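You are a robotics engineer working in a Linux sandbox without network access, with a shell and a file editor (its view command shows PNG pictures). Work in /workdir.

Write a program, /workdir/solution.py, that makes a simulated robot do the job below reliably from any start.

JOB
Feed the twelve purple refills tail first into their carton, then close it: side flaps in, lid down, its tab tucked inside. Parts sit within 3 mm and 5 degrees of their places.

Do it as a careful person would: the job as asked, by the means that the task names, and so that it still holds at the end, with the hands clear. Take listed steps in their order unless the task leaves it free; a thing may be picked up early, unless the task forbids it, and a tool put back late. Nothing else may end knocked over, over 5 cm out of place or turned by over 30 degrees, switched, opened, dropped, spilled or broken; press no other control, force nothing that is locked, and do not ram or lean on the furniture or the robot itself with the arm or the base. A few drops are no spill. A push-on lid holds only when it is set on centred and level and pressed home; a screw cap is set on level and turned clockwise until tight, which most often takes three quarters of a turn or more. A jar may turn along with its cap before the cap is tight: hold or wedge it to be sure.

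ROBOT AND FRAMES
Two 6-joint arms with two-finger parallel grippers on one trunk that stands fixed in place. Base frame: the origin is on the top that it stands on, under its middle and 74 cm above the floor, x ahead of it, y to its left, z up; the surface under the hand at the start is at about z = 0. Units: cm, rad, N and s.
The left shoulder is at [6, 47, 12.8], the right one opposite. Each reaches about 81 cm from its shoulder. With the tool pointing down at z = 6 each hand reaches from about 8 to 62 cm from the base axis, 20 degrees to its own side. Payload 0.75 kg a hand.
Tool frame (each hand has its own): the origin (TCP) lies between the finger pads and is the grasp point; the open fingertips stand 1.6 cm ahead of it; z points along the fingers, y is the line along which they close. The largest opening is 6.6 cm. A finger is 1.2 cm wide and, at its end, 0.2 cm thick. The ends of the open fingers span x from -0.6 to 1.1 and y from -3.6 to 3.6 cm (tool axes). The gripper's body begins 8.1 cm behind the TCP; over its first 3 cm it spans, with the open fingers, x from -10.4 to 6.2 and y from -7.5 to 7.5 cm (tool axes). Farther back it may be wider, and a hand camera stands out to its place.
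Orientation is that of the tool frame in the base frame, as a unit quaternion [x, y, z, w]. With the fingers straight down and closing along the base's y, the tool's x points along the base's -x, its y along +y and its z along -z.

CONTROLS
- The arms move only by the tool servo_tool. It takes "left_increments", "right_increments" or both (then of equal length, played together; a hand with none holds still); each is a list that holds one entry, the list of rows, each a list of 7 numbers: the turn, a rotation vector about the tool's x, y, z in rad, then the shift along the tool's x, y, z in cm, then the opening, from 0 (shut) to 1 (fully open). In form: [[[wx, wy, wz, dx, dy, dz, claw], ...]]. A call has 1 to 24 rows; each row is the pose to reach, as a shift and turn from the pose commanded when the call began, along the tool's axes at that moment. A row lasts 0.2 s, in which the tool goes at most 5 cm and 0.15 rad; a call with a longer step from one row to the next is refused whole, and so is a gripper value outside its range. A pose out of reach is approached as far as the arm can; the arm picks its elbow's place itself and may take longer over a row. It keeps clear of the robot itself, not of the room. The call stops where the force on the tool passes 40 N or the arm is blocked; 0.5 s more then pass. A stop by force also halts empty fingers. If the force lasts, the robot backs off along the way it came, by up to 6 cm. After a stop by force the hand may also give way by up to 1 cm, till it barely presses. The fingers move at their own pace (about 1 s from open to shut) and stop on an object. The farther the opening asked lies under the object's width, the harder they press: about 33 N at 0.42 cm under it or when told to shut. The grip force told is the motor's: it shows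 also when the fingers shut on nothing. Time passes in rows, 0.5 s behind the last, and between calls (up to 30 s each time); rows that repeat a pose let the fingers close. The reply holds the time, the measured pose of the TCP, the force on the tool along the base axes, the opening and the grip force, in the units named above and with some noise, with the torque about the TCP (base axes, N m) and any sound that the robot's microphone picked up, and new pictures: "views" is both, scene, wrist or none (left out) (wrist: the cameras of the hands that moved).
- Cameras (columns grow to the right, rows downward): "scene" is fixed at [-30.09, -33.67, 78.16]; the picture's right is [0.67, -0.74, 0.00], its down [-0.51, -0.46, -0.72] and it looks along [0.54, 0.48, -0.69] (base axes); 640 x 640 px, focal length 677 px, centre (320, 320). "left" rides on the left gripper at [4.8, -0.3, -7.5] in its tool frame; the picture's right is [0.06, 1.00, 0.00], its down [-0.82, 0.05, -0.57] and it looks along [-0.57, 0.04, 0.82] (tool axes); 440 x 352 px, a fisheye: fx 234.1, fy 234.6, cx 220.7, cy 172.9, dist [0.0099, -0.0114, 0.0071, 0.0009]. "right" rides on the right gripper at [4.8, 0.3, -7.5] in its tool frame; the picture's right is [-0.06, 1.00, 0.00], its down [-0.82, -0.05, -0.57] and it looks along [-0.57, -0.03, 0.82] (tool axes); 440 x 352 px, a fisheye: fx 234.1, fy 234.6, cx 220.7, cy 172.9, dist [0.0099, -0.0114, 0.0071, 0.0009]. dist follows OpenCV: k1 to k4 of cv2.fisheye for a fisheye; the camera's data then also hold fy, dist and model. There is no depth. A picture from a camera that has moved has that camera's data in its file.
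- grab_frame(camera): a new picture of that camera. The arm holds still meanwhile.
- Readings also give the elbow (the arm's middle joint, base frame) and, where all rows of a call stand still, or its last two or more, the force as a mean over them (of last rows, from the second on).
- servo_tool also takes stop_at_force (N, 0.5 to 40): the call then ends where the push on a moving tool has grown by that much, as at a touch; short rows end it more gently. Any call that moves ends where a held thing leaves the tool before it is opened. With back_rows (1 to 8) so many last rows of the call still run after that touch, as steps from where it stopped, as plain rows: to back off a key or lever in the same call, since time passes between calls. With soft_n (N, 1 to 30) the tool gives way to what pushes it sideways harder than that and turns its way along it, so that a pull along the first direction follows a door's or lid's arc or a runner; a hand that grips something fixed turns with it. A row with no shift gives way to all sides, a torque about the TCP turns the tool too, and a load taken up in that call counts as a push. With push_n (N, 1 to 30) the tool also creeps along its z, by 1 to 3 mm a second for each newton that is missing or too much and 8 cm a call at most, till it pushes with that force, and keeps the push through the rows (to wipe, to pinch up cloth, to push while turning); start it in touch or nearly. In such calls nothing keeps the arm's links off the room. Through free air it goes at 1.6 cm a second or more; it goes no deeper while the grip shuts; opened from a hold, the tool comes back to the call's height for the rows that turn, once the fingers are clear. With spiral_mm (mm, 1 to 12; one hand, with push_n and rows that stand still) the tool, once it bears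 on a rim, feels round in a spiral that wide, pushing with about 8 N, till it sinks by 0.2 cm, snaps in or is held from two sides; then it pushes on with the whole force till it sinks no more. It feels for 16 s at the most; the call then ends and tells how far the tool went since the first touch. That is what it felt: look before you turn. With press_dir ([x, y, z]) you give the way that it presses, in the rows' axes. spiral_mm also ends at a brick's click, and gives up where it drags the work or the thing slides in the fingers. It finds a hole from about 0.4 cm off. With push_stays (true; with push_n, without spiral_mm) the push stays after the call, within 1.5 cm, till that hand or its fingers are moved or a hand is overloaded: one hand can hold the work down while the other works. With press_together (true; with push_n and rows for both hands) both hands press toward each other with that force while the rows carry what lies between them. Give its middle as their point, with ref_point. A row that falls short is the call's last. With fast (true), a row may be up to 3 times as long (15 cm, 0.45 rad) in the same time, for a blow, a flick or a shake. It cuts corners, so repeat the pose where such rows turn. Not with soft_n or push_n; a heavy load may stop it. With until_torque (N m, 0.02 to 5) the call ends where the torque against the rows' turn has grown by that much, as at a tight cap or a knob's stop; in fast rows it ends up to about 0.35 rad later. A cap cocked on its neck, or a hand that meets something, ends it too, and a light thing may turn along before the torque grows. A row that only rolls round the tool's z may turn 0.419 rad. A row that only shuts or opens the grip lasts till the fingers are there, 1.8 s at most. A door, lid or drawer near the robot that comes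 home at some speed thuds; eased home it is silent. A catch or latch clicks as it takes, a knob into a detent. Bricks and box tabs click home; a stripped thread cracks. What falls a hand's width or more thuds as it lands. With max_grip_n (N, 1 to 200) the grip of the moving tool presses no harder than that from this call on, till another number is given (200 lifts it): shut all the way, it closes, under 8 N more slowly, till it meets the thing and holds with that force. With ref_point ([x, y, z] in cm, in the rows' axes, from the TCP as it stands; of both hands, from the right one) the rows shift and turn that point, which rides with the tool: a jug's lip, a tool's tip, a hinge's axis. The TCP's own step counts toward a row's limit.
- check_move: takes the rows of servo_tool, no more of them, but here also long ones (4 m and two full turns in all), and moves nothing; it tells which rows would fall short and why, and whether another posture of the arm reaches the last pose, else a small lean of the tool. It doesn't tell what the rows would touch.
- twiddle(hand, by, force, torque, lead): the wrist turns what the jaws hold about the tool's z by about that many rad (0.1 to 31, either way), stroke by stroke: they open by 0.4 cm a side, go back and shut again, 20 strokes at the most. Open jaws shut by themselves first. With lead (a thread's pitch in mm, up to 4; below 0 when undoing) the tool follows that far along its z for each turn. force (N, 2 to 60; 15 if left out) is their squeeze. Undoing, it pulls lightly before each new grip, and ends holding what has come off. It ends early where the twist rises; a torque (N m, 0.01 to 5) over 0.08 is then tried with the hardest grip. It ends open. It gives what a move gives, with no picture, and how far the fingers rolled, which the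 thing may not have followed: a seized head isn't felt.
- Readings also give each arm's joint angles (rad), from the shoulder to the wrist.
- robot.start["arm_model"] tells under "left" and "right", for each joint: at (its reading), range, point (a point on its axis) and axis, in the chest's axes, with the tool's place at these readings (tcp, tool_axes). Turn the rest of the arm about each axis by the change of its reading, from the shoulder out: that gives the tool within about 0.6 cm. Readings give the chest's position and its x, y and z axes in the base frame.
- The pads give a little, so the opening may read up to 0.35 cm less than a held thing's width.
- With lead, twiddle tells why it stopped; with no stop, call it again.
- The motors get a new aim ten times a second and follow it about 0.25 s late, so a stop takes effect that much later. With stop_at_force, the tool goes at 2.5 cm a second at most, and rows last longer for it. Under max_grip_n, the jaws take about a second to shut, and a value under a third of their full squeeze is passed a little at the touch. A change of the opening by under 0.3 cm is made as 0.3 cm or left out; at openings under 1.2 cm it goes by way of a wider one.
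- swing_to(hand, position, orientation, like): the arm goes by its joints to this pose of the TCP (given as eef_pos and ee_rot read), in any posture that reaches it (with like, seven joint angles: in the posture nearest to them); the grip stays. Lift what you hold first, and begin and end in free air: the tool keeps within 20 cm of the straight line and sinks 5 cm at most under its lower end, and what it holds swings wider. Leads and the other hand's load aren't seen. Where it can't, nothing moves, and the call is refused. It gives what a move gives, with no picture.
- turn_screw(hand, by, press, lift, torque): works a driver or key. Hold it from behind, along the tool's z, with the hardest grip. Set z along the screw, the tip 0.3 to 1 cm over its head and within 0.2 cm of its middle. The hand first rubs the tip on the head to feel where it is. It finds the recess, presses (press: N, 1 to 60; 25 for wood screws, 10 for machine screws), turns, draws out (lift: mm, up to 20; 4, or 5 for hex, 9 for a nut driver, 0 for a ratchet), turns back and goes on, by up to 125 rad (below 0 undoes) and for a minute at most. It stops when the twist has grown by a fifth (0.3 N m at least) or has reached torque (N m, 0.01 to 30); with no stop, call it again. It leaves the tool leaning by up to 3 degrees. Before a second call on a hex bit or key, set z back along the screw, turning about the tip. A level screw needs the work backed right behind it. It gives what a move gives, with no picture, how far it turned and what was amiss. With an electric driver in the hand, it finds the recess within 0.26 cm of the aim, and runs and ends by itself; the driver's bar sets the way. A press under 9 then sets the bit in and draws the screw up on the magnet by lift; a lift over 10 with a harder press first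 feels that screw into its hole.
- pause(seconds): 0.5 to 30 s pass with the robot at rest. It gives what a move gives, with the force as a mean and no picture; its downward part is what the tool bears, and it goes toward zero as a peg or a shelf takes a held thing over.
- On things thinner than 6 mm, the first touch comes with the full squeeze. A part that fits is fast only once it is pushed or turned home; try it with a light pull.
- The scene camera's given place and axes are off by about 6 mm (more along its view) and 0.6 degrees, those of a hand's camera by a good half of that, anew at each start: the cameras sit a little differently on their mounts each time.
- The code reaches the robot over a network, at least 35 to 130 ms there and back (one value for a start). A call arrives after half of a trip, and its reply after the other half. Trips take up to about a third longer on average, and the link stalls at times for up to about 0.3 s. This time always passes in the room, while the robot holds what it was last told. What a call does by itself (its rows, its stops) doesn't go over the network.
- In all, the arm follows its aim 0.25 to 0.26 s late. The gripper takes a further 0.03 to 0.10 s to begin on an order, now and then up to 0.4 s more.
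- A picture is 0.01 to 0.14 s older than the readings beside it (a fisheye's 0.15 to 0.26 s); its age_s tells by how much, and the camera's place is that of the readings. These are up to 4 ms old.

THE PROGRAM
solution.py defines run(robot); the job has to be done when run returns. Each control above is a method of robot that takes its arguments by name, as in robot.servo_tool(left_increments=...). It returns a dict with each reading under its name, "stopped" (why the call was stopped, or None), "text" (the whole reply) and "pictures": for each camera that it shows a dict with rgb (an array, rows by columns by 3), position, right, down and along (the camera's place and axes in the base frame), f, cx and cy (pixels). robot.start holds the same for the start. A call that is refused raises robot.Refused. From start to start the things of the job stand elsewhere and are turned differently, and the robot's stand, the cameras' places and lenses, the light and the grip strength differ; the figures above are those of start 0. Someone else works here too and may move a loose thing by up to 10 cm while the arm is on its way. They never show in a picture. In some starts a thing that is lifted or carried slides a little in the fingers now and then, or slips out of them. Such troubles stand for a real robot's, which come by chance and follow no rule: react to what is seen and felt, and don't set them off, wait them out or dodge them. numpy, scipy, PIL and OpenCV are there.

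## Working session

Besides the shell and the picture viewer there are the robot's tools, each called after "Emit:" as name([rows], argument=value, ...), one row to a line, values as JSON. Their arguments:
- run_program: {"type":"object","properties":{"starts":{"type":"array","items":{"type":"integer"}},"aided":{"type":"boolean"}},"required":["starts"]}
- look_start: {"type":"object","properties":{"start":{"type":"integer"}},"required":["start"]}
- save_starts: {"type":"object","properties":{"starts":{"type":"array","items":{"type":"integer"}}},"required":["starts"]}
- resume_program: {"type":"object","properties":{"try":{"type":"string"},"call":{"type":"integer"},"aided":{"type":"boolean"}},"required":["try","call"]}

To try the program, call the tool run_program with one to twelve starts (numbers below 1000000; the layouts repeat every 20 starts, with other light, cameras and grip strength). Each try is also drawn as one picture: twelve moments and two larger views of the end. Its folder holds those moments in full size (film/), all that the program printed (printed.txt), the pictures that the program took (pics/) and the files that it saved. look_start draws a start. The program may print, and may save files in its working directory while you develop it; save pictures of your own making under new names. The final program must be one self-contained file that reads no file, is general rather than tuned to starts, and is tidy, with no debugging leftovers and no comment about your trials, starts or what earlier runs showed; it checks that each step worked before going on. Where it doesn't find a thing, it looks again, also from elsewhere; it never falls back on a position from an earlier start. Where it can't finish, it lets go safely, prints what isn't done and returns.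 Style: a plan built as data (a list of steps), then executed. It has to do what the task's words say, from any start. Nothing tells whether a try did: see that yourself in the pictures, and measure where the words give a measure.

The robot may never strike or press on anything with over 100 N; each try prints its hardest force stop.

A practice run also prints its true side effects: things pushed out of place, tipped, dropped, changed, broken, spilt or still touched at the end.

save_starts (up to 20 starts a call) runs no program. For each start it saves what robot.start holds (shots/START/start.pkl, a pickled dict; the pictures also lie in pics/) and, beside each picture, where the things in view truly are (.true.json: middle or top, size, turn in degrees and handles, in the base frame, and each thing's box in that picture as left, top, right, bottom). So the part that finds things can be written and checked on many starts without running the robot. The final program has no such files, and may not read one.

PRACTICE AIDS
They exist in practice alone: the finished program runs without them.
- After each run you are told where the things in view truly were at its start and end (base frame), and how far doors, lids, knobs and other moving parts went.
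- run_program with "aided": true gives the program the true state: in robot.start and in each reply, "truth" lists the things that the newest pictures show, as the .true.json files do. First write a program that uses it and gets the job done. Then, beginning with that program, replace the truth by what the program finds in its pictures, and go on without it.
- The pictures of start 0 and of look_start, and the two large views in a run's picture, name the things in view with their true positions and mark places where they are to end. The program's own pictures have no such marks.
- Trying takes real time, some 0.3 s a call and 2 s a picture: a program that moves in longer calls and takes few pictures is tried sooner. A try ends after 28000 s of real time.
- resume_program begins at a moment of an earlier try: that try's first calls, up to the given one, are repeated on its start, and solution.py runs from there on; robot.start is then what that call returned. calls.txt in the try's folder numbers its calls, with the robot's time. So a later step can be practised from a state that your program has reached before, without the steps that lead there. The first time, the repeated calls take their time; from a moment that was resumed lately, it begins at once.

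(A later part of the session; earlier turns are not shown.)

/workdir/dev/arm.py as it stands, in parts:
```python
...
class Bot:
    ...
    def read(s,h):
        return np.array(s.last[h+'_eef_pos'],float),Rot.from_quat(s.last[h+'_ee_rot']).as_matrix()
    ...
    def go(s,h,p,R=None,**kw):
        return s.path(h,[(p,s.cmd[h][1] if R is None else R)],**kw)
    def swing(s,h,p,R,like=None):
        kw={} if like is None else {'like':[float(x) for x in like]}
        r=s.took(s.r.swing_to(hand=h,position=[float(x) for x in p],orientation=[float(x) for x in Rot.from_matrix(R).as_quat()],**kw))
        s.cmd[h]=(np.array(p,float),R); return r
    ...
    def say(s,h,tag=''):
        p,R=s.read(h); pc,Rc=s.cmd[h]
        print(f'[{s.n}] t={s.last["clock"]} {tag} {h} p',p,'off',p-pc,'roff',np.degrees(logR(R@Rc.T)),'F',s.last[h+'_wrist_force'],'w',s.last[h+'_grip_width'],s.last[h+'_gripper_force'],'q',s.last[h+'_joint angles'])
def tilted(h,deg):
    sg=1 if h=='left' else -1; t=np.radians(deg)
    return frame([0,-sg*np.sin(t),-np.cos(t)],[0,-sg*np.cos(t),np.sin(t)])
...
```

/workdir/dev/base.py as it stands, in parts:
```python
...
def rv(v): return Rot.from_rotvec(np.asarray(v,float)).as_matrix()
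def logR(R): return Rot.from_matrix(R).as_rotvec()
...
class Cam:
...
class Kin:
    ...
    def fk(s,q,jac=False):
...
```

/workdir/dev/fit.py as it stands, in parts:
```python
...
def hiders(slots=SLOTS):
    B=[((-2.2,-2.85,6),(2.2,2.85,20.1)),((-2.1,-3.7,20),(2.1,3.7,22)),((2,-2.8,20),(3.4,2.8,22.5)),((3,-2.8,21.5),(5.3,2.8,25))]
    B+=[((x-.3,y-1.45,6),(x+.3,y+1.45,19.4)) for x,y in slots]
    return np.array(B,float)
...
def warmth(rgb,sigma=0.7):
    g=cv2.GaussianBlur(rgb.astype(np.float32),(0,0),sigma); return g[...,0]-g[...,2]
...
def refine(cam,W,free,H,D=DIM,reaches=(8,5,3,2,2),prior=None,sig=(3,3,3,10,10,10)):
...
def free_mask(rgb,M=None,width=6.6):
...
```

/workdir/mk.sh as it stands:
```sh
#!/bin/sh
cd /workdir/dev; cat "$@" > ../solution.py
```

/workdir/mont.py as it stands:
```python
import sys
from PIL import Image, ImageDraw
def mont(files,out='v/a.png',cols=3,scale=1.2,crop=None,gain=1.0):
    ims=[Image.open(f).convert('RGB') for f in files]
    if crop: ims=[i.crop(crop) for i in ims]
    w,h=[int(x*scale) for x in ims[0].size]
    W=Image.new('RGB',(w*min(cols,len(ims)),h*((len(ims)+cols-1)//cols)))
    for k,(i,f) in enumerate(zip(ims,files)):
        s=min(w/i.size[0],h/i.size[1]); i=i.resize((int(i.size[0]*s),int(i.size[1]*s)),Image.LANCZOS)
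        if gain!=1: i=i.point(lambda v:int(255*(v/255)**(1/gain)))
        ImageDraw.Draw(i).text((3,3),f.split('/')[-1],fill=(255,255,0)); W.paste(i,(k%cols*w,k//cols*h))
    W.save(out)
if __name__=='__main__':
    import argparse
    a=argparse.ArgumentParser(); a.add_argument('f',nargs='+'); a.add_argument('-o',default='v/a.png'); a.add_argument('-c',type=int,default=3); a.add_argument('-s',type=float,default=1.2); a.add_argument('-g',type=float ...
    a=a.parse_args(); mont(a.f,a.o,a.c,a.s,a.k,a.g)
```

View /workdir/v/a.png

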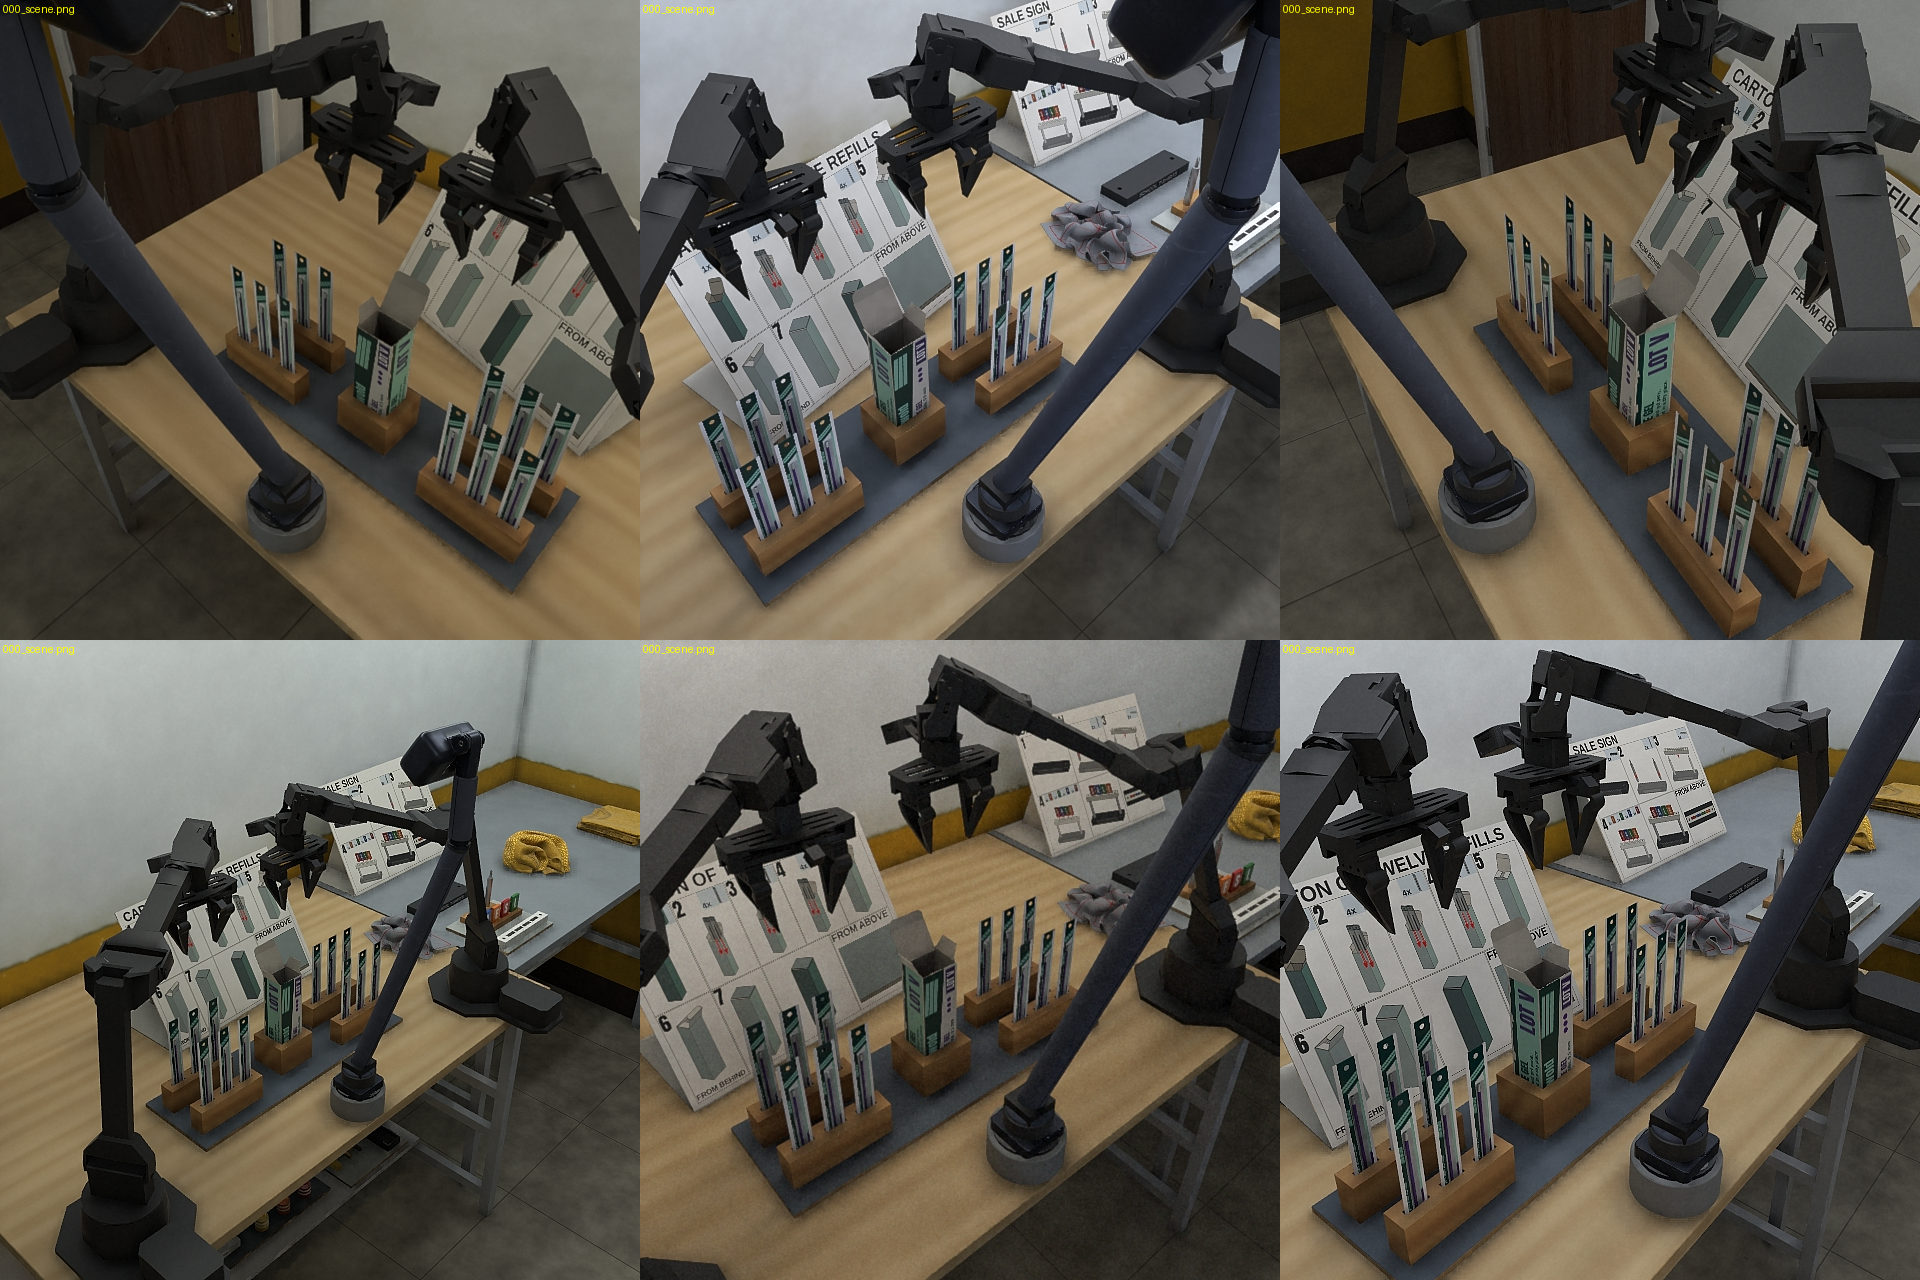

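```bash
cd /workdir; cat dev/e1.py; ls runs/003_start0 runs/003_start0/pics | tr '\n' ' '; python3 mont.py runs/003_start0/pics/0[0-9][0-9]_{left,right}.png -c 5 -s 0.85
```

```text
def run(robot):
    b=Bot(robot)
    print(robot.start.keys())
    r=b.go('left',[27,22,33]); print(r['text']); b.say('left')
    # sheet
    p,R=cam_pose('right',[36,-2,27],[50,-2,20],[0,0,1]); print(p,R)
    r=b.go('right',p,R); b.say('right'); r=robot.grab_frame(camera='right'); print(r.keys(), r['text'])
    p,R=cam_pose('right',[38,4,25],[50,4,19],[0,0,1]); b.go('right',p,R); b.say('right'); b.shot('right')
    p,R=cam_pose('right',[38,-3,25],[50,-3,19],[0,0,1]); b.go('right',p,R); b.say('right'); b.shot('right')
    b.go('right',[28,-22,34],frame([0,0,-1],[-1,0,0])); b.say('right')
    R=tilted('left',40)
    r=b.swing('left',[18.8,20,30],R,like=[.8,-.4,0,2,.5,.9,2.3]); print(r['text']); b.say('left'); b.shot('left','a0')
    for i,p in enumerate([[18.8,10,34],[18.8,0.5,38],[18.8,0.5,30],[18.8,0.5,25.5],[18.8,10,28],[14.8,23,26],[14.8,23,21]]):
        b.go('left',p,hold=2); b.say('left'); b.shot('left',f'a{i+1}')
    b.shot('scene')
runs/003_start0: a0.pkl a1.pkl a2.pkl a3.pkl a4.pkl a5.pkl a6.pkl a7.pkl calls.txt film film.png pics printed.txt solution.py  runs/003_start0/pics: 000_left.json 000_left.png 000_right.json 000_right.png 000_scene.json 000_scene.png 003_right.json 003_right.png 006_right.json 006_right.png 008_right.json 008_right.png 012_left.json 012_left.png 014_left.json 014_left.png 016_left.json 016_left.png 019_left.json 019_left.png 021_left.json 021_left.png 023_left.json 023_left.png 026_left.json 026_left.png 028_left.json 028_left.png 029_scene.json 029_scene.png 
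```

View /workdir/v/a.png

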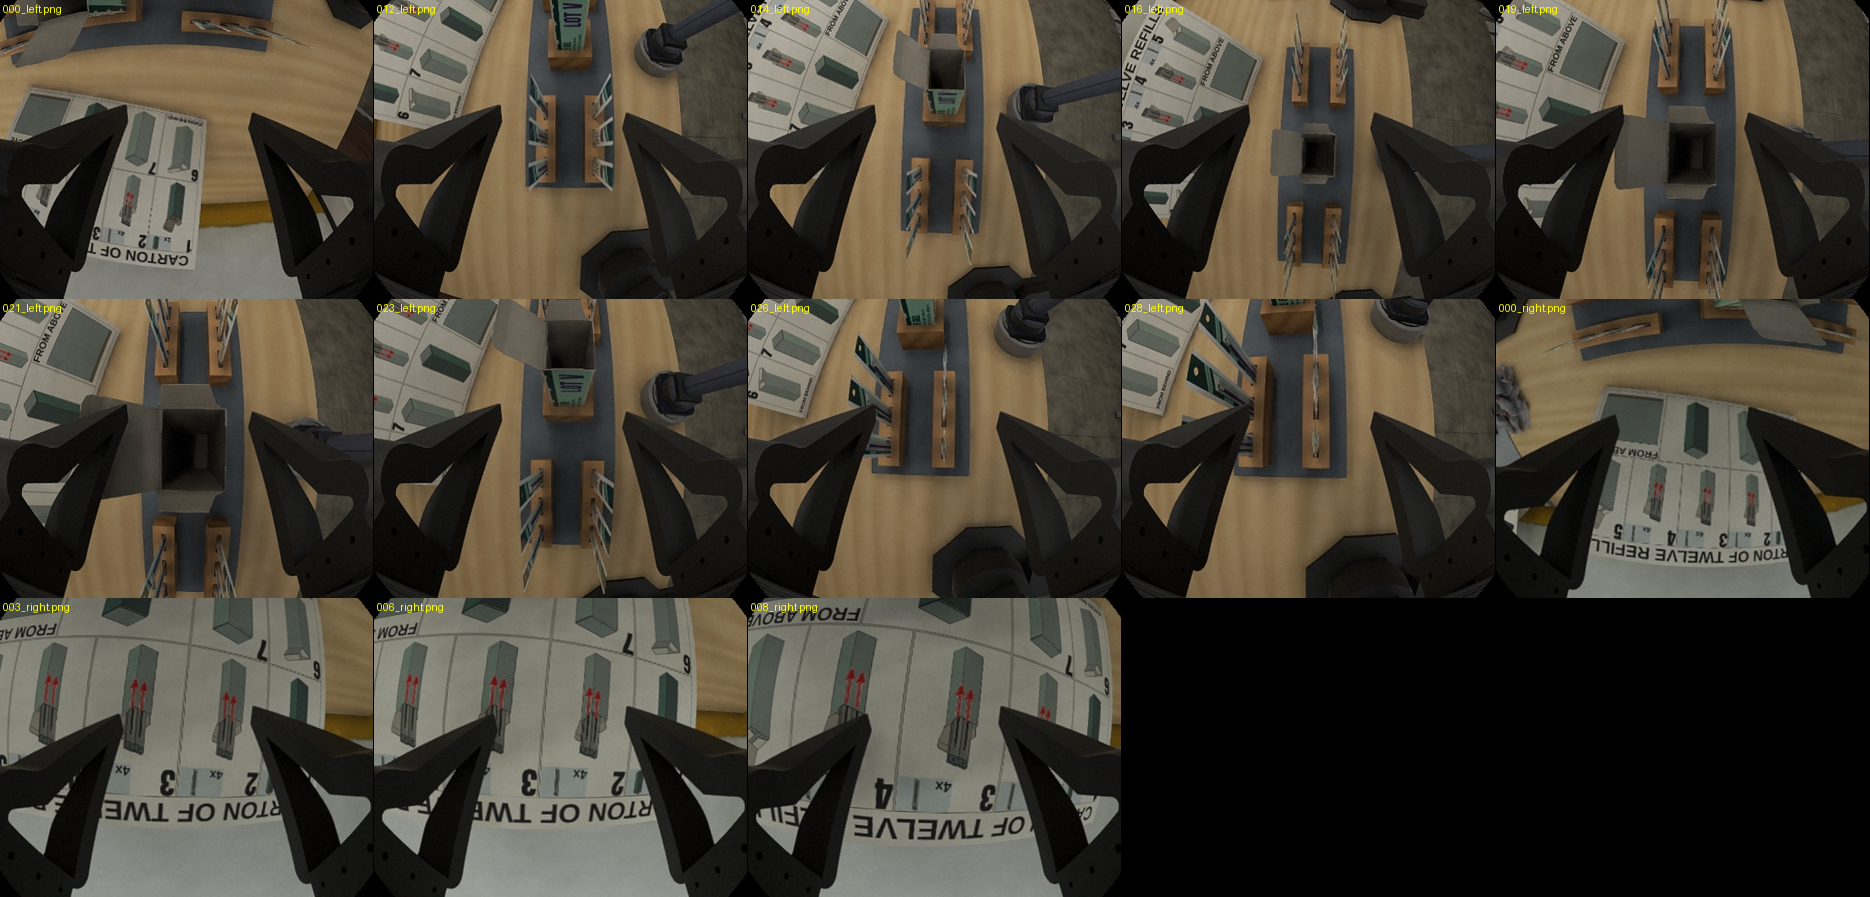

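```bash
cd /workdir; sed -n 70,400p runs/004_start0/printed.txt | grep -v "settle" | cut -c1-150 | tail -90; cat dev/e2.py
```

```text
   want [2.2, -1.3, 14] pred [ 2.16 -1.49 14.18]
   truth: lid 121.7 | tuck tab 12.0 | right flap 118.0 | left flap 112.0 | 
       refill [ 2.  -1.3 14.1] yaw 61.0 tilt 91 [5.1, 23.1]
[61] t=60.1  left p [20.24  0.27 21.8 ] off [ 0.2   0.28 -1.45] roff [1.61 0.71 0.22] F [-1.1, 3.8, -3.1] w 0.07 32.9 q [1.157, 0.044, 0.0, 1.716, 0.4
[62] see in left p [ 1.49 -0.74 21.32] jump [ 0.09 -0.16  0.14] [ 0.11  0.41 -0.33] dp [ 0.05 -0.51 -0.48] dR [ 1.62 -3.95 -2.89] 184 0.29
   want [1.4, -1.3, 13] pred [ 1.39 -1.18 12.62]
   truth: lid 122.4 | right flap 118.0 | left flap 112.0 | tuck tab 12.0 | 
       refill [ 1.2 -0.8 12.5] yaw 81.0 tilt 90 [3.4, 21.5]
[63] t=61.9  left p [20.19  0.28 21.77] off [ 0.15  0.29 -1.48] roff [1.8  0.59 0.35] F [-0.8, 3.8, -2.6] w 1.29 0.0 q [1.159, 0.044, 0.0, 1.714, 0.41
[64] see rel left p [ 1.57 -0.49 21.15] jump [ 0.13  0.25 -0.14] [-0.28  0.3   0.15] dp [ 0.18 -0.27 -0.62] dR [ 1.33 -3.66 -2.73] 196 0.28
   truth: lid 123.4 | right flap 118.0 | left flap 112.0 | tuck tab 12.0 | 
       refill [ 1.8 -0.4 10.5] yaw 180.0 tilt 87 [1.5, 19.5]
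[66] see after left p [ 0.7  -0.42 26.52] jump [ 0.54 -0.24 -0.05] [0.11 0.5  0.74] dp [ 0.72 -0.5  -0.67] dR [ 1.45 -3.15 -2.  ] 355 0.32
   truth: tuck tab 12.0 | lid 123.4 | right flap 118.0 | left flap 112.0 | 
       refill [ 1.8 -0.4 10.5] yaw 180.0 tilt 87 [1.5, 19.5]
[73] see pre left p [ 3.23 23.64 21.4 ] jump [-0.67  0.71 -0.44] [ 2.16 -0.26 -0.13] dp [ 0.04  0.2  -1.11] dR [ 3.61 -3.37 -2.18] 264 0.15
[78] see pre left p [ 3.97 22.98 21.91] jump [-0.09 -0.06  0.01] [ 0.23 -0.11 -0.17] dp [-0.05  0.14 -1.1 ] dR [ 3.84 -3.47 -2.36] 279 0.14
[83] see at left p [ 3.85 23.13 18.91] jump [-0.12  0.02 -0.05] [-0.05  0.22 -0.39] dp [-0.17  0.16 -1.15] dR [ 3.78 -3.27 -2.75] 253 0.13
[88] t=86.9 shut left p [22.83 23.28 20.21] off [-0.34  0.14 -0.81] roff [ 1.07  1.16 -0.34] F [-3.5, -0.5, -0.2] w 0.07 32.7 q [0.522, -0.503, 0.0, 2
[89] see shut left p [ 3.8  22.95 19.11] jump [-0.06  0.01  0.05] [ 0.11 -0.12  0.04] dp [-0.23  0.17 -1.1 ] dR [ 3.89 -3.39 -2.71] 227 0.13
   truth: left flap 112.0 | lid 123.3 | tuck tab 12.0 | carton [ 0.   0.  10.7] -90.0 0 | 
       refill [ 1.8 -0.4 10.5] yaw 180.0 tilt 87 [1.5, 19.5]
mid in tool [-5.3  -0.17  7.04]
[90] t=88.8  left p [23.09 23.15 27.08] off [-0.08  0.01 -0.94] roff [ 0.96  1.35 -0.5 ] F [0.6, -0.4, -4.6] w 0.07 33.2 q [0.517, -0.522, 0.0, 2.101,
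[91] see up left p [ 4.32 22.77 25.97] jump [ 0.26 -0.04 -0.  ] [-0.05 -0.08  1.  ] dp [ 0.03  0.12 -1.11] dR [ 3.88 -3.43 -1.71] 290 0.13
   pred [ 4.33 22.31 17.17]
   truth: left flap 112.0 | tuck tab 12.0 | lid 123.3 | right flap 118.0 | 
       refill [ 1.8 -0.4 10.5] yaw 180.0 tilt 87 [1.5, 19.5] | 
       refill [ 4.4 22.3 17.2] yaw -35.0 tilt 90 [8.2, 26.2]
[97] see over left p [-0.94 -0.42 41.28] jump [-0.88 -0.87  0.55] [-2.67 -2.4   1.49] dp [-0.85 -0.75 -0.56] dR [ 1.29 -5.82 -0.05] 312 0.25
   pred [-0.56 -1.26 32.51]
   truth: tuck tab 12.0 | lid 123.3 | right flap 118.0 | left flap 112.0 | 
       refill [ 1.8 -0.4 10.5] yaw 180.0 tilt 87 [1.5, 19.5] | 
       refill [ 0.3 -1.2 32.6] yaw -66.0 tilt 91 [23.5, 41.6]
[102] see over left p [ 1.44  0.76 38.94] jump [ 1.45  0.26 -0.1 ] [ 0.01  1.95 -0.31] dp [ 0.6  -0.49 -0.65] dR [ 1.29 -3.88 -0.38] 315 0.2
   pred [ 1.14  0.25 30.14]
   truth: tuck tab 12.0 | lid 123.3 | left flap 112.0 | right flap 118.0 | 
       refill [ 1.8 -0.4 10.5] yaw 180.0 tilt 87 [1.5, 19.5] | 
       refill [ 0.8  0.2 30.2] yaw -160.0 tilt 89 [21.2, 39.2]
[105] t=105.9  left p [17.5   1.61 23.99] off [ 0.16  0.21 -0.69] roff [ 0.6   0.31 -0.16] F [0.6, 2.3, 2.2] w 0.07 33.3 q [1.203, -0.047, 0.0, 1.763,
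[106] see in left p [-1.99  0.7  23.43] jump [-1.3   0.07  0.09] [ 0.11 -2.17 -2.11] dp [-0.69 -0.41 -0.56] dR [ 1.33 -6.07 -2.47] 248 0.24
   want [-0.5, 0, 14] pred [-1.62  0.07 14.64]
   truth: left flap 112.0 | right flap 118.0 | lid 123.3 | tuck tab 12.0 | 
       refill [ 1.8 -0.4 10.5] yaw 180.0 tilt 87 [1.5, 19.5] | 
       refill [-1.3  0.1 14.6] yaw -36.0 tilt 92 [5.6, 23.6]
[108] t=108.1  left p [18.24  1.32 23.37] off [-0.22  0.25 -1.12] roff [ 1.26  0.49 -0.25] F [-4.1, 7.0, -2.4] w 0.07 32.6 q [1.182, -0.016, 0.0, 1.73
[109] see in left p [-0.76  0.53 22.67] jump [ 0.49  0.13 -0.14] [-0.07  1.19 -0.02] dp [-0.2  -0.29 -0.7 ] dR [ 1.24 -4.88 -2.51] 202 0.18
   want [-1.2, 0, 14] pred [-1.02  0.07 13.87]
   truth: left flap 112.0 | right flap 118.0 | lid 123.3 | tuck tab 12.0 | 
       refill [ 1.8 -0.4 10.5] yaw 180.0 tilt 87 [1.5, 19.5] | 
       refill [-1.   0.  13.9] yaw 178.0 tilt 89 [4.9, 22.9]
[111] t=110.4  left p [16.99  1.22 23.59] off [ 0.41 -0.16 -1.34] roff [1.58 0.59 0.12] F [4.5, -7.6, 1.2] w 0.07 32.6 q [1.227, -0.033, 0.0, 1.752, 0
[112] see in left p [-2.4   0.26 23.05] jump [-0.39 -0.17  0.16] [ 0.   -0.93 -0.01] dp [-0.59 -0.46 -0.54] dR [ 1.27 -5.81 -2.51] 292 0.23
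   want [-2.2, 0, 14] pred [-2.25 -0.2  14.25]
   truth: left flap 112.0 | right flap 118.0 | lid 123.3 | tuck tab 12.0 | 
       refill [ 1.8 -0.4 10.5] yaw -180.0 tilt 87 [1.5, 19.5] | 
       refill [-2.  -0.1 14.2] yaw -39.0 tilt 90 [5.2, 23.2]
[114] t=112.8  left p [19.19  2.53 23.25] off [-0.16 -0.1  -1.46] roff [ 1.61  1.16 -0.33] F [-1.1, -1.8, -2.5] w 0.07 33.2 q [1.143, -0.038, 0.0, 1.7
[115] see in left p [ 0.69  1.48 22.66] jump [ 0.89 -0.1  -0.06] [0.56 2.12 0.04] dp [ 0.3  -0.55 -0.59] dR [ 1.78 -3.68 -2.51] 142 0.24
   want [0, 1, 14] pred [ 0.31  1.12 13.85]
   truth: left flap 112.0 | lid 123.3 | right flap 118.0 | tuck tab 12.0 | 
       refill [ 1.8 -0.3 10.5] yaw -180.0 tilt 87 [1.5, 19.5] | 
       refill [ 0.   1.3 13.8] yaw 165.0 tilt 89 [4.8, 22.8]
[117] t=115.0  left p [18.72  3.07 23.52] off [ 0.47 -0.15 -1.13] roff [1.11 0.26 0.04] F [4.9, -8.7, 2.4] w 0.07 32.8 q [1.168, -0.079, 0.0, 1.812, 0
[118] see in left p [-0.2   2.06 23.  ] jump [-0.42  0.05  0.07] [-0.19 -1.01 -0.13] dp [-0.12 -0.51 -0.52] dR [ 1.61 -4.7  -2.62] 200 0.13
   want [0, 1.5, 14] pred [-0.    1.51 14.2 ]
   truth: left flap 112.0 | lid 123.2 | right flap 118.0 | tuck tab 12.0 | 
       refill [ 1.8 -0.2 10.6] yaw -153.0 tilt 87 [1.5, 19.6] | 
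       refill [ 0.   1.5 14.2] yaw -35.0 tilt 92 [5.1, 23.2]
[120] t=117.2  left p [20.08  2.97 23.34] off [-0.25  0.22 -0.89] roff [ 1.09  0.36 -0.38] F [-1.6, 4.0, -1.5] w 0.07 33.4 q [1.124, -0.049, 0.0, 1.78
[121] see in left p [ 1.53  1.88 22.69] jump [ 0.37 -0.08 -0.13] [0.23 1.12 0.09] dp [ 0.25 -0.59 -0.65] dR [ 1.82 -3.57 -2.56] 147 0.25
   want [1.0, 1.4, 14] pred [ 1.35  1.45 13.88]
   truth: left flap 112.0 | lid 123.1 | tuck tab 12.0 | right flap 118.0 | 
       refill [ 1.8 -0.2 10.6] yaw -158.0 tilt 87 [1.5, 19.6] | 
       refill [ 1.1  1.4 13.9] yaw -84.0 tilt 90 [4.8, 22.9]
[123] t=119.6  left p [20.03  2.8  23.31] off [ 0.04  0.18 -1.25] roff [1.71 0.59 0.19] F [1.6, -1.3, -0.5] w 0.07 33.3 q [1.138, -0.051, 0.0, 1.784, 
[124] see in left p [ 1.61  1.56 22.82] jump [ 0.14 -0.15  0.17] [ 0.31  0.19 -0.05] dp [ 0.38 -0.74 -0.49] dR [ 2.12 -3.37 -2.62] 150 0.32
   want [1.5, 1.4, 14] pred [ 1.6   1.16 14.01]
   truth: left flap 112.0 | lid 123.1 | tuck tab 12.0 | right flap 118.0 | 
       refill [ 2.1 -0.3 10.5] yaw -86.0 tilt 90 [1.5, 19.6] | 
       refill [ 1.2  1.2 13.9] yaw -50.0 tilt 92 [4.8, 22.9]
[125] t=121.3  left p [19.94  2.74 23.36] off [-0.05  0.12 -1.2 ] roff [1.6  0.84 0.18] F [0.0, -2.5, 1.7] w 1.29 0.0 q [1.138, -0.051, 0.0, 1.784, 0.
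[126] see rel left p [ 1.54  1.79 22.7 ] jump [ 0.02  0.29 -0.17] [-0.59  0.25  0.05] dp [ 0.4  -0.45 -0.66] dR [ 1.53 -3.13 -2.56] 169 0.34
   truth: left flap 112.0 | lid 123.0 | tuck tab 12.0 | right flap 118.0 | 
       refill [ 2.1 -0.4 10.5] yaw -27.0 tilt 90 [1.5, 19.5] | 
       refill [ 1.2  1.2 10.5] yaw 0.0 tilt 92 [1.5, 19.5]
[128] see after left p [-1.11  0.26 27.09] jump [-1.23  0.04  0.05] [-0.28 -3.23  0.48] dp [-0.83 -0.41 -0.61] dR [ 1.34 -6.36 -2.03] 367 0.24
   truth: tuck tab 12.0 | lid 123.0 | left flap 112.0 | right flap 118.0 | 
       refill [ 2.1 -0.4 10.5] yaw -27.0 tilt 90 [1.5, 19.5] | 
       refill [ 1.2  1.2 10.5] yaw 0.0 tilt 92 [1.5, 19.5]
def run(robot):
    b=Bot(robot); O=np.array([18.8,.5,0])
    L=Hand(b,'left',O)
    b.go('left',[27,22,33]); b.go('right',[28,-25,34])
    R=tilted('left',40)
    L.swing([0,20,30],R,like=[.8,-.4,0,2,.5,.9,2.3]); L.see('ov')
    for n,(sx,sy) in enumerate([(-4,22.5),(4,22.5)]):
        g=np.array([sx,sy+.5,19.0])
        L.go(g+[0,0,3],R,claw=.4); L.settle(g+[0,0,3],R,loud=True); L.see('pre'); L.settle(g+[0,0,3],R,loud=True); L.see('pre')
        L.settle(g,R,loud=True); L.see('at'); L.settle(g,R,loud=True)
        r=L.claw(0,hold=5); b.say('left','shut'); L.see('shut'); tr(b,O)
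        p,Rt=L.true(); mid=Rt.T@(np.array([sx,sy,10.3])-p); print('mid in tool',mid); mid[1]=0
        L.slots.remove((sx,sy))
        L.go(p+[0,0,7],Rt,v=1.5); b.say('left'); L.see('up'); p,Rt=L.true(); print('   pred',p+Rt@mid); tr(b,O)
        def at(c): return np.array(c)-R@mid
        L.way([(at([sx,sy,32]),R),(at([0,0,32]),R)]); L.settle(at([0,0,32]),R,loud=True); L.see('over'); p,Rt=L.true(); print('   pred',p+Rt@mid); tr(b,O)
        L.settle(at([0,0,30]),R,loud=True); L.see('over'); p,Rt=L.true(); print('   pred',p+Rt@mid); tr(b,O); b.shot('scene')
        tg=[[0,0,14],[0,-1,14],[0,-1.5,14],[0,-2,14],[0,-1.3,14],[1.2,-1.3,14],[2.2,-1.3,14],[1.4,-1.3,13]] if n==0 else [[-.5,0,14],[-1.2,0,14],[-2.2,0,14],[0,1,14],[0,1.5,14],[1.,1.4,14],[1.5,1.4,14]]
        for c in tg:
            L.settle(at(c),R,n=2,v=1.5); b.say('left'); L.see('in'); p,Rt=L.true(); print('   want',c,'pred',p+Rt@mid); tr(b,O)
        L.claw(.2); b.say('left'); L.see('rel'); tr(b,O)
        L.go([0,0,27],R); L.see('after'); tr(b,O)
        L.go([0,15,29],R)
```

```bash
cd /workdir; cat > t10.py <<'E'
exec(open('dev/base.py').read()); exec(open('dev/arm.py').read())
st=pickle.load(open('shots/0/start.pkl','rb'))
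print(st.keys())
for h in ('left','right'):
    m=st['arm_model'][h]; print(h); 
    for k in m: print(k,np.array(m[k]).round(2).tolist())
E
python3 t10.py
```

```text
dict_keys(['stopped', 'text', 'clock', 'left_eef_pos', 'left_ee_rot', 'left_wrist_force', 'left_ft_torque', 'left_grip_width', 'left_gripper_force', 'left_joint angles', 'left_elbow', 'right_eef_pos', 'right_ee_rot', 'right_wrist_force', 'right_ft_torque', 'right_grip_width', 'right_gripper_force', 'right_joint angles', 'right_elbow', 'chest position', 'chest axes', 'pictures', 'arm_model'])
left
at [1.05, 0.23, 0.0, 1.03, 0.0, 1.9, 1.04]
range [[-3.05, 3.05], [-1.82, 1.22], [0.0, 0.0], [0.03, 3.11], [-3.05, 3.05], [-1.83, 2.2], [-3.05, 3.05]]
point [[6.0, 47.0, -4.8], [6.0, 47.0, 0.0], [6.0, 47.0, 0.0], [12.33, 36.09, 27.87], [21.89, 19.61, 33.96], [26.67, 11.38, 37.01], [26.55, 11.55, 26.54]]
axis [[0.0, 0.0, -1.0], [0.86, 0.5, 0.0], [0.0, 0.0, 0.0], [0.86, 0.5, 0.0], [-0.48, 0.82, -0.3], [0.87, 0.5, -0.0], [0.01, -0.02, 1.0]]Traceback (most recent call last):
  File "/workdir/t10.py", line 6, in <module>
    for k in m: print(k,np.array(m[k]).round(2).tolist())
                        ~~~~~~~~~~~~~~~~~~~~^^^
numpy._core._exceptions._UFuncOutputCastingError: Cannot cast ufunc 'multiply' output from dtype('float64') to dtype('bool') with casting rule 'same_kind'
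```

```bash
cd /workdir; cat > t10.py <<'E'
import glob
exec(open('dev/base.py').read()); exec(open('dev/arm.py').read()); exec(open('dev/fit.py').read())
st=pickle.load(open('shots/0/start.pkl','rb'))
for h in ('left','right'):
    m=st['arm_model'][h]; print(h,{k:m[k] for k in m if k not in('at','point','range')})
K={h:Kin(st['arm_model'][h],np.array(st['chest position'])) for h in ('left','right')}
for f in sorted(glob.glob('runs/004_start0/*.pkl')):
    d=pickle.load(open(f,'rb')); h=d['h']; c=Cam(d['pic']); c.p,c.R=d['cam']; M=Cam(d['pic']); M.p,M.R=d['M']
    p,R=np.array(d['last'][h+'_eef_pos'])-d['O'],Rot.from_quat(d['last'][h+'_ee_rot']).as_matrix()
    W=warmth(c.rgb); fr=free_mask(c.rgb,M,d['last'][h+'_grip_width'])
    c,o=refine(c,W,fr,hiders(d['slots']))
    Rt=c.R@M.R.T; pt=c.p-Rt@M.p
    q=np.array(d['last'][h+'_joint angles']); _,_,J,_=K[h].fk(q,True); J=J[:,[0,1,3,4,5,6]]
    dq=np.linalg.solve(J,np.r_[pt-p,logR(Rt@R.T)])
    C=np.linalg.inv(o['info'])*.3**2
    print(f[-13:-4].ljust(10),pt.round(1),'dq',np.degrees(dq),'sd',np.sqrt(np.diag(C))*[1,1,1,57,57,57])
E
python3 t10.py
```

```text
left {'axis': [[0.0, 0.0, -1.0], [0.865, 0.5018, 0.0], [0.0, 0.0, 0.0], [0.865, 0.5018, 0.0], [-0.4779, 0.8238, -0.3049], [0.8652, 0.5014, -0.0015], [0.0113, -0.0166, 0.9998]], 'slides': [False, False, False, False, False, False, False], 'tcp': [26.45, 11.71, 17.04], 'tool_axes': [[-0.9999, 0.0051, 0.0106], [0.0053, 0.9999, 0.0165], [-0.0105, 0.0166, -0.9998]]}
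right {'axis': [[0.0, 0.0, 1.0], [-0.874, 0.486, 0.0], [0.0, 0.0, 0.0], [-0.874, 0.486, 0.0], [0.446, 0.802, 0.3974], [-0.8742, 0.4856, 0.001], [-0.0118, -0.0192, -0.9997]], 'slides': [False, False, False, False, False, False, False], 'tcp': [27.72, -7.91, 16.95], 'tool_axes': [[-0.9999, -0.0077, 0.0112], [-0.0079, 0.9998, -0.0191], [-0.011, -0.0192, -0.9998]]}
t0/004_ov  [ 0.4 19.9 28.8] dq [ 2.52  0.5  -0.13 -5.03 -1.26 -0.59] sd [0.05 0.05 0.03 0.08 0.08 0.02]
0/010_pre  [-4.1 23.  21.6] dq [ 3.21  0.47  0.24 -5.14 -2.28  0.17] sd [0.03 0.05 0.03 0.09 0.07 0.02]
0/015_pre  [-4.  22.9 22.1] dq [ 3.41  0.36  0.24 -5.29 -2.44  0.46] sd [0.03 0.05 0.03 0.09 0.07 0.03]
t0/020_at  [-4.2 23.  19. ] dq [ 3.47  0.35  0.3  -5.44 -2.5   0.53] sd [0.03 0.04 0.03 0.08 0.06 0.03]
/026_shut  [-3.9 23.  19. ] dq [ 3.79  0.62 -0.1  -5.73 -2.42  1.08] sd [0.03 0.05 0.04 0.1  0.08 0.04]
t0/028_up  [-3.7 23.  25.6] dq [ 3.39  0.33  0.27 -5.39 -2.27  0.46] sd [0.04 0.06 0.05 0.1  0.08 0.03]
/033_over  [-0.5  0.  41.1] dq [ 2.66  0.1   0.2  -5.57 -1.21 -0.28] sd [0.2  0.2  0.05 0.19 0.23 0.12]
/038_over  [ 0.7  0.7 38.7] dq [ 2.23  0.99 -0.92 -5.04 -0.64 -0.44] sd [0.14 0.13 0.04 0.13 0.17 0.03]
t0/042_in  [-0.9  1.1 22.7] dq [ 1.68  0.48  0.4  -4.04 -1.68 -1.32] sd [0.07 0.11 0.08 0.19 0.12 0.02]
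t0/045_in  [-0.1 -0.6 22.6] dq [ 1.83  0.86 -0.41 -4.63 -1.   -0.58] sd [0.06 0.17 0.07 0.24 0.11 0.03]
t0/048_in  [-0.1 -0.8 22.5] dq [ 1.8   0.36  0.45 -4.28 -1.71 -1.02] sd [0.06 0.13 0.06 0.19 0.11 0.03]
t0/050_in  [ 0.  -1.3 22.5] dq [ 1.85  0.56  0.05 -4.59 -1.32 -0.69] sd [0.06 0.09 0.05 0.15 0.11 0.02]
t0/053_in  [ 0.1 -0.7 22.5] dq [ 1.72  0.52  0.18 -4.22 -1.42 -1.1 ] sd [0.06 0.13 0.07 0.19 0.11 0.03]
t0/056_in  [ 1.4 -0.7 22.8] dq [ 1.9   0.54 -0.09 -4.72 -1.11 -0.59] sd [0.06 0.25 0.12 0.36 0.12 0.05]
t0/059_in  [ 1.8 -0.9 22.8] dq [ 1.89  0.54 -0.04 -4.66 -1.25 -0.61] sd [0.06 0.27 0.13 0.4  0.13 0.09]
t0/062_in  [ 1.1 -0.6 21.2] dq [ 1.83  0.56 -0.09 -4.44 -1.2  -0.89] sd [0.06 0.16 0.09 0.25 0.12 0.04]
0/064_rel  [ 1.1 -0.6 21.2] dq [ 1.85  0.83 -0.7  -4.92 -0.62 -0.31] sd [0.06 0.15 0.09 0.24 0.12 0.03]
066_after  [-0.1 -0.4 26.5] dq [ 1.9   0.82 -0.42 -4.83 -0.84 -0.45] sd [0.07 0.05 0.02 0.06 0.12 0.02]
0/073_pre  [ 3.2 23.6 21.4] dq [ 2.65  0.36  0.14 -4.74 -1.85 -0.19] sd [0.03 0.05 0.03 0.09 0.08 0.03]
0/078_pre  [ 4.  23.  21.9] dq [ 2.7   0.33  0.12 -4.84 -1.81 -0.2 ] sd [0.04 0.05 0.03 0.09 0.08 0.03]
t0/083_at  [ 3.8 23.1 18.9] dq [ 2.66  0.35  0.17 -4.64 -1.91 -0.37] sd [0.03 0.04 0.03 0.08 0.07 0.03]
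/089_shut  [ 3.8 22.9 19.1] dq [ 3.    0.28 -0.03 -5.12 -1.89  0.25] sd [0.03 0.04 0.03 0.09 0.07 0.04]
t0/091_up  [ 4.4 22.8 26. ] dq [ 2.53  0.34  0.1  -4.85 -1.59 -0.2 ] sd [0.05 0.06 0.05 0.11 0.09 0.04]
/097_over  [-0.3 -0.2 41.4] dq [ 2.7   0.1   0.24 -5.6  -1.23 -0.22] sd [0.23 0.22 0.05 0.2  0.26 0.13]
/102_over  [ 0.9  0.6 39.1] dq [ 2.32  0.9  -1.02 -5.16 -0.49 -0.38] sd [0.14 0.14 0.04 0.13 0.17 0.03]
t0/106_in  [-1.5  0.7 23.4] dq [ 1.71  0.77 -0.45 -4.53 -0.82 -0.75] sd [0.06 0.1  0.06 0.16 0.12 0.07]
t0/109_in  [-0.8  0.5 22.7] dq [ 1.96  0.59 -0.12 -4.88 -1.21 -0.43] sd [0.07 0.19 0.09 0.27 0.12 0.03]
t0/112_in  [-2.   0.3 23. ] dq [ 1.77  0.7  -0.29 -4.61 -1.   -0.61] sd [0.06 0.09 0.05 0.14 0.12 0.06]
t0/115_in  [ 0.1  1.4 22.7] dq [ 2.32  1.2  -1.36 -5.79 -0.49  0.61] sd [0.08 0.12 0.03 0.14 0.15 0.02]
t0/118_in  [-0.3  1.9 23. ] dq [ 2.15  1.27 -1.3  -5.49 -0.41  0.31] sd [0.07 0.11 0.04 0.13 0.13 0.02]
t0/121_in  [ 1.   2.1 22.7] dq [ 2.18  0.64 -0.32 -5.15 -1.15 -0.05] sd [0.1  0.16 0.03 0.16 0.19 0.03]
t0/124_in  [ 0.9  1.8 22.7] dq [ 2.22  0.91 -0.69 -5.38 -0.94  0.11] sd [0.1  0.34 0.22 0.52 0.2  0.04]
0/126_rel  [ 0.8  2.  22.7] dq [ 1.92  0.26  0.4  -4.52 -1.57 -0.69] sd [0.11 0.12 0.07 0.17 0.2  0.02]
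128_after  [-0.4  0.2 27.1] dq [ 1.99  0.81 -0.5  -4.94 -0.79 -0.3 ] sd [0.07 0.05 0.02 0.06 0.11 0.02]
```

```bash
cd /workdir; cat > dev/e4.py <<'E'
def run(robot):
    b=Bot(robot); O=np.array([18.8,.5,0]); log=[]
    K={h:Kin(robot.start['arm_model'][h],np.array(robot.start['chest position'])) for h in ('left','right')}
    b.go('left',[27,22,33]); b.go('right',[28,-22,34])
    for h,sg in (('left',1),('right',-1)):
        b.swing(h,O+[0,20*sg,30],tilted(h,40),like=[.8,-.4,0,2,.5,.9,2.3]); b.say(h)
    for h,sg in (('left',1),('right',-1)):
      for p in ([0,22*sg,26],[0,3*sg,28],[0,3*sg,40]):
        b.go(h,O+p); b.say(h)
        q=np.array(b.last[h+'_joint angles']); J=K[h].fk(q,True)[2][:,[0,1,3,4,5,6]]
        p0,R0=b.cmd[h]; r0,Rr0=b.read(h); out=[]
        for a in [-.03,.03,.025,.02,.015,.01,.005,0,-.005,-.01,-.02,-.03,-.02,-.01,0,.01,.02,.03]:
            d=J@np.full(6,a); b.go(h,p0+d[:3],rv(d[3:])@R0,hold=0); r,Rr=b.read(h)
            out.append(np.r_[a,np.linalg.solve(J,np.r_[r-r0,logR(Rr@Rr0.T)])])
        out=np.array(out); print((np.c_[out[:,0],out[:,:1]-out[:,1:]]*1000).T.round(1))
        robot.pause(seconds=2); b.go(h,*b.cmd[h],hold=0); r,Rr=b.read(h); print('creep',(np.linalg.solve(J,np.r_[r-r0,logR(Rr@Rr0.T)])-out[-1,1:])*1000)
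      b.go(h,O+[0,22*sg,30])
E
./mk.sh base.py arm.py e4.py
```

```text
(no output)
```

Emit:
run_program(starts=[0], aided=true)

```text
start 0: the program ran to its end; ended at 138 s after 132 calls; force stops 0; side effects: none; picture: runs/006_start0/film.png
truly, at the start (base frame, cm): purple ink refill middle [14.8, 14.0, 10.3], turned 180.0 degrees; purple ink refill middle [22.8, 14.0, 10.3], turned 180.0 degrees; purple ink refill middle [14.8, 18.5, 10.3], turned 180.0 degrees; purple ink refill middle [22.8, 18.5, 10.3], turned 180.0 degrees; purple ink refill middle [14.8, 23.0, 10.3], turned 180.0 degrees; purple ink refill middle [22.8, 23.0, 10.3], turned 180.0 degrees; purple ink refill middle [14.8, -13.0, 10.3], turned 180.0 degrees; purple ink refill middle [22.8, -13.0, 10.3], turned 180.0 degrees; purple ink refill middle [14.8, -17.5, 10.3], turned 180.0 degrees; purple ink refill middle [22.8, -17.5, 10.3], turned 180.0 degrees; purple ink refill middle [14.8, -22.0, 10.3], turned 180.0 degrees; purple ink refill middle [22.8, -22.0, 10.3], turned 180.0 degrees; purple ink carton tuck tab middle [23.4, 0.5, 24.1], turned to 12.0 degrees (shut 100.0, open 0.0); purple ink carton lid middle [22.0, 0.5, 21.7], turned to 122.0 degrees (shut 0.0, open 150.0); purple ink carton right flap middle [19.0, -2.7, 21.0], turned to 118.0 degrees (shut 0.0, open 140.0); purple ink carton left flap middle [19.0, 3.6, 21.1], turned to 112.0 degrees (shut 0.0, open 140.0)
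truly, at the end (base frame, cm): purple ink refill middle [14.8, 14.0, 10.3], turned 180.0 degrees; purple ink refill middle [22.8, 14.0, 10.3], turned 180.0 degrees; purple ink refill middle [14.8, 18.5, 10.3], turned 180.0 degrees; purple ink refill middle [22.8, 18.5, 10.3], turned 180.0 degrees; purple ink refill middle [14.8, 23.0, 10.3], turned 180.0 degrees; purple ink refill middle [22.8, 23.0, 10.3], turned 180.0 degrees; purple ink refill middle [14.8, -13.0, 10.3], turned 180.0 degrees; purple ink refill middle [22.8, -13.0, 10.3], turned 180.0 degrees; purple ink refill middle [14.8, -17.5, 10.3], turned 180.0 degrees; purple ink refill middle [22.8, -17.5, 10.3], turned 180.0 degrees; purple ink refill middle [14.8, -22.0, 10.3], turned 180.0 degrees; purple ink refill middle [22.8, -22.0, 10.3], turned 180.0 degrees; purple ink carton right flap middle [19.0, -2.7, 21.0], turned to 118.0 degrees (shut 0.0, open 140.0); purple ink carton left flap middle [19.0, 3.6, 21.1], turned to 112.0 degrees (shut 0.0, open 140.0); purple ink carton tuck tab middle [23.4, 0.5, 24.1], turned to 12.0 degrees (shut 100.0, open 0.0); purple ink carton lid middle [22.0, 0.5, 21.7], turned to 122.0 degrees (shut 0.0, open 150.0)
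truly, parts that move: purple ink carton tuck tab turns from 100 (shut) to 0 (open) degrees: 12 at the start, 12 to 12 on the way, 12 at the end; purple ink carton lid turns from 0 (shut) to 150 (open) degrees: 122 at the start, 122 to 122 on the way, 122 at the end; purple ink carton right flap turns from 0 (shut) to 140 (open) degrees: 118 at the start, 118 to 118 on the way, 118 at the end; purple ink carton left flap turns from 0 (shut) to 140 (open) degrees: 112 at the start, 112 to 112 on the way, 112 at the end
 13.6  13.3  14.1  13.6]
 [-22.1  -6.  -13.1 -18.1 -24.1 -25.1 -27.6 -23.8 -22.8 -17.2 -20.3 -23.4 -12.9  -7.3  -8.   -7.5  -8.1  -8.6]
 [ -6.2   0.9  -4.2  -6.6  -0.5  -2.6  -7.7  -5.6 -11.2  -1.7  -5.6  -7.4  -3.4   0.2  -1.9  -1.6   1.4   0.3]
 [  9.4   8.3   4.6   9.8  14.9  15.1  11.2  10.7   9.4   9.5   8.1  11.2  15.   12.   15.4  12.7  11.2  15.6]
 [ -3.6   6.6   2.   -0.4   0.7  -2.5  -6.   -1.5   3.4  -3.4   1.1   0.7   7.1   6.2   9.7  13.7   8.4  14. ]]
creep [ 0.66  0.58  1.34  1.99  0.12 -0.28]
[86] t=95.2  right p [18.92 -2.87 27.08] off [ 0.12 -0.37 -0.92] roff [-1.35  0.24 -0.03] F [-2.3, -7.3, -4.3] w 6.6 0.0 q [1.14, -0.014, 0.0, 1.578, 0.394, 1.054, 2.625]
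[[-30.   30.   25.   20.   15.   10.    5.    0.   -5.  -10.  -20.  -30.  -20.  -10.    0.   10.   20.   30. ]
 [ -5.6  -4.2  -8.6 -13.9 -15.9 -11.1 -10.1  -9.2 -12.6  -9.1  -9.9  -9.9  -0.5  -1.2   3.   -0.3   2.6   5.1]
 [-25.9   1.1  -5.2  -9.3 -16.1 -17.6 -21.3 -23.3 -20.7 -23.1 -26.1 -26.  -15.4  -6.5  -0.8  -2.4  -2.1  -3.3]
 [  5.9  14.7   8.1   0.1   0.1  -4.3   1.9   1.2  -0.   -1.    0.7   1.   11.3  18.8  13.7  18.7  18.5  21.1]
 [ -8.3   5.3  -0.8   1.6   1.7  -2.   -0.2  -5.8  -0.   -3.   -4.2  -6.3   3.5   3.1  -7.5  -3.   -1.2  -4.1]
 [ -6.    6.4  -1.1   1.2   0.1   3.1  -2.   -0.7   1.3   1.2   1.9   0.8   3.4  -0.5   3.    3.9  -2.1  -4.3]
 [ -2.    1.3  -7.3  -9.7 -18.8  -9.   -9.1  -5.1 -12.1  -6.4  -7.9  -7.5  -4.2  -1.3   6.2   2.6   0.6   4.5]]
creep [ 2.48 -0.18  2.77 -0.19 -1.49  1.73]
[106] t=116.0  right p [18.52 -2.31 39.2 ] off [-0.28  0.19 -0.8 ] roff [-1.15  0.29  0.64] F [-5.4, -8.6, -9.1] w 6.6 0.2 q [1.129, 0.185, 0.0, 0.881, 0.4, 1.613, 2.833]
[[-30.   30.   25.   20.   15.   10.    5.    0.   -5.  -10.  -20.  -30.  -20.  -10.    0.   10.   20.   30. ]
 [  4.6  12.3   7.8   2.7   1.    3.6   3.5   2.7   3.4   3.2   1.9   7.4  15.    8.7  11.9  15.4  12.4  11.3]
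 [-27.1   2.8  -4.3  -8.5 -13.1 -19.  -21.5 -19.7 -18.8 -20.9 -22.6 -19.7 -10.4  -5.9   3.6   4.7   3.5   3.2]
 [  8.2   8.7   5.5  -1.2  -6.7  -3.8  -0.6  -4.1  -9.5  -3.3  -2.1  -7.    6.9  11.5   5.2  -1.2   5.6   7.1]
 [ -5.3   3.6  -3.4   0.8  -2.2  -4.9  -5.8  -3.2  -2.9  -1.4  -1.1  -6.5   0.4   6.    2.8  -2.8   1.1   5.6]
 [ -8.8   3.4  -5.   -0.6   4.3  -3.2  -4.8   1.1   2.    0.6  -1.9   1.2   5.9  -3.4   7.3   9.    7.9   3.4]
 [ -8.    1.2  -4.3  -6.3 -11.6 -13.2  -9.3 -10.7  -7.  -10.8  -7.4  -6.5   1.5  -2.8  -1.2   9.1  -2.    2.6]]
creep [ 1.35  0.23  6.57  1.2  -2.08  2.82]
```

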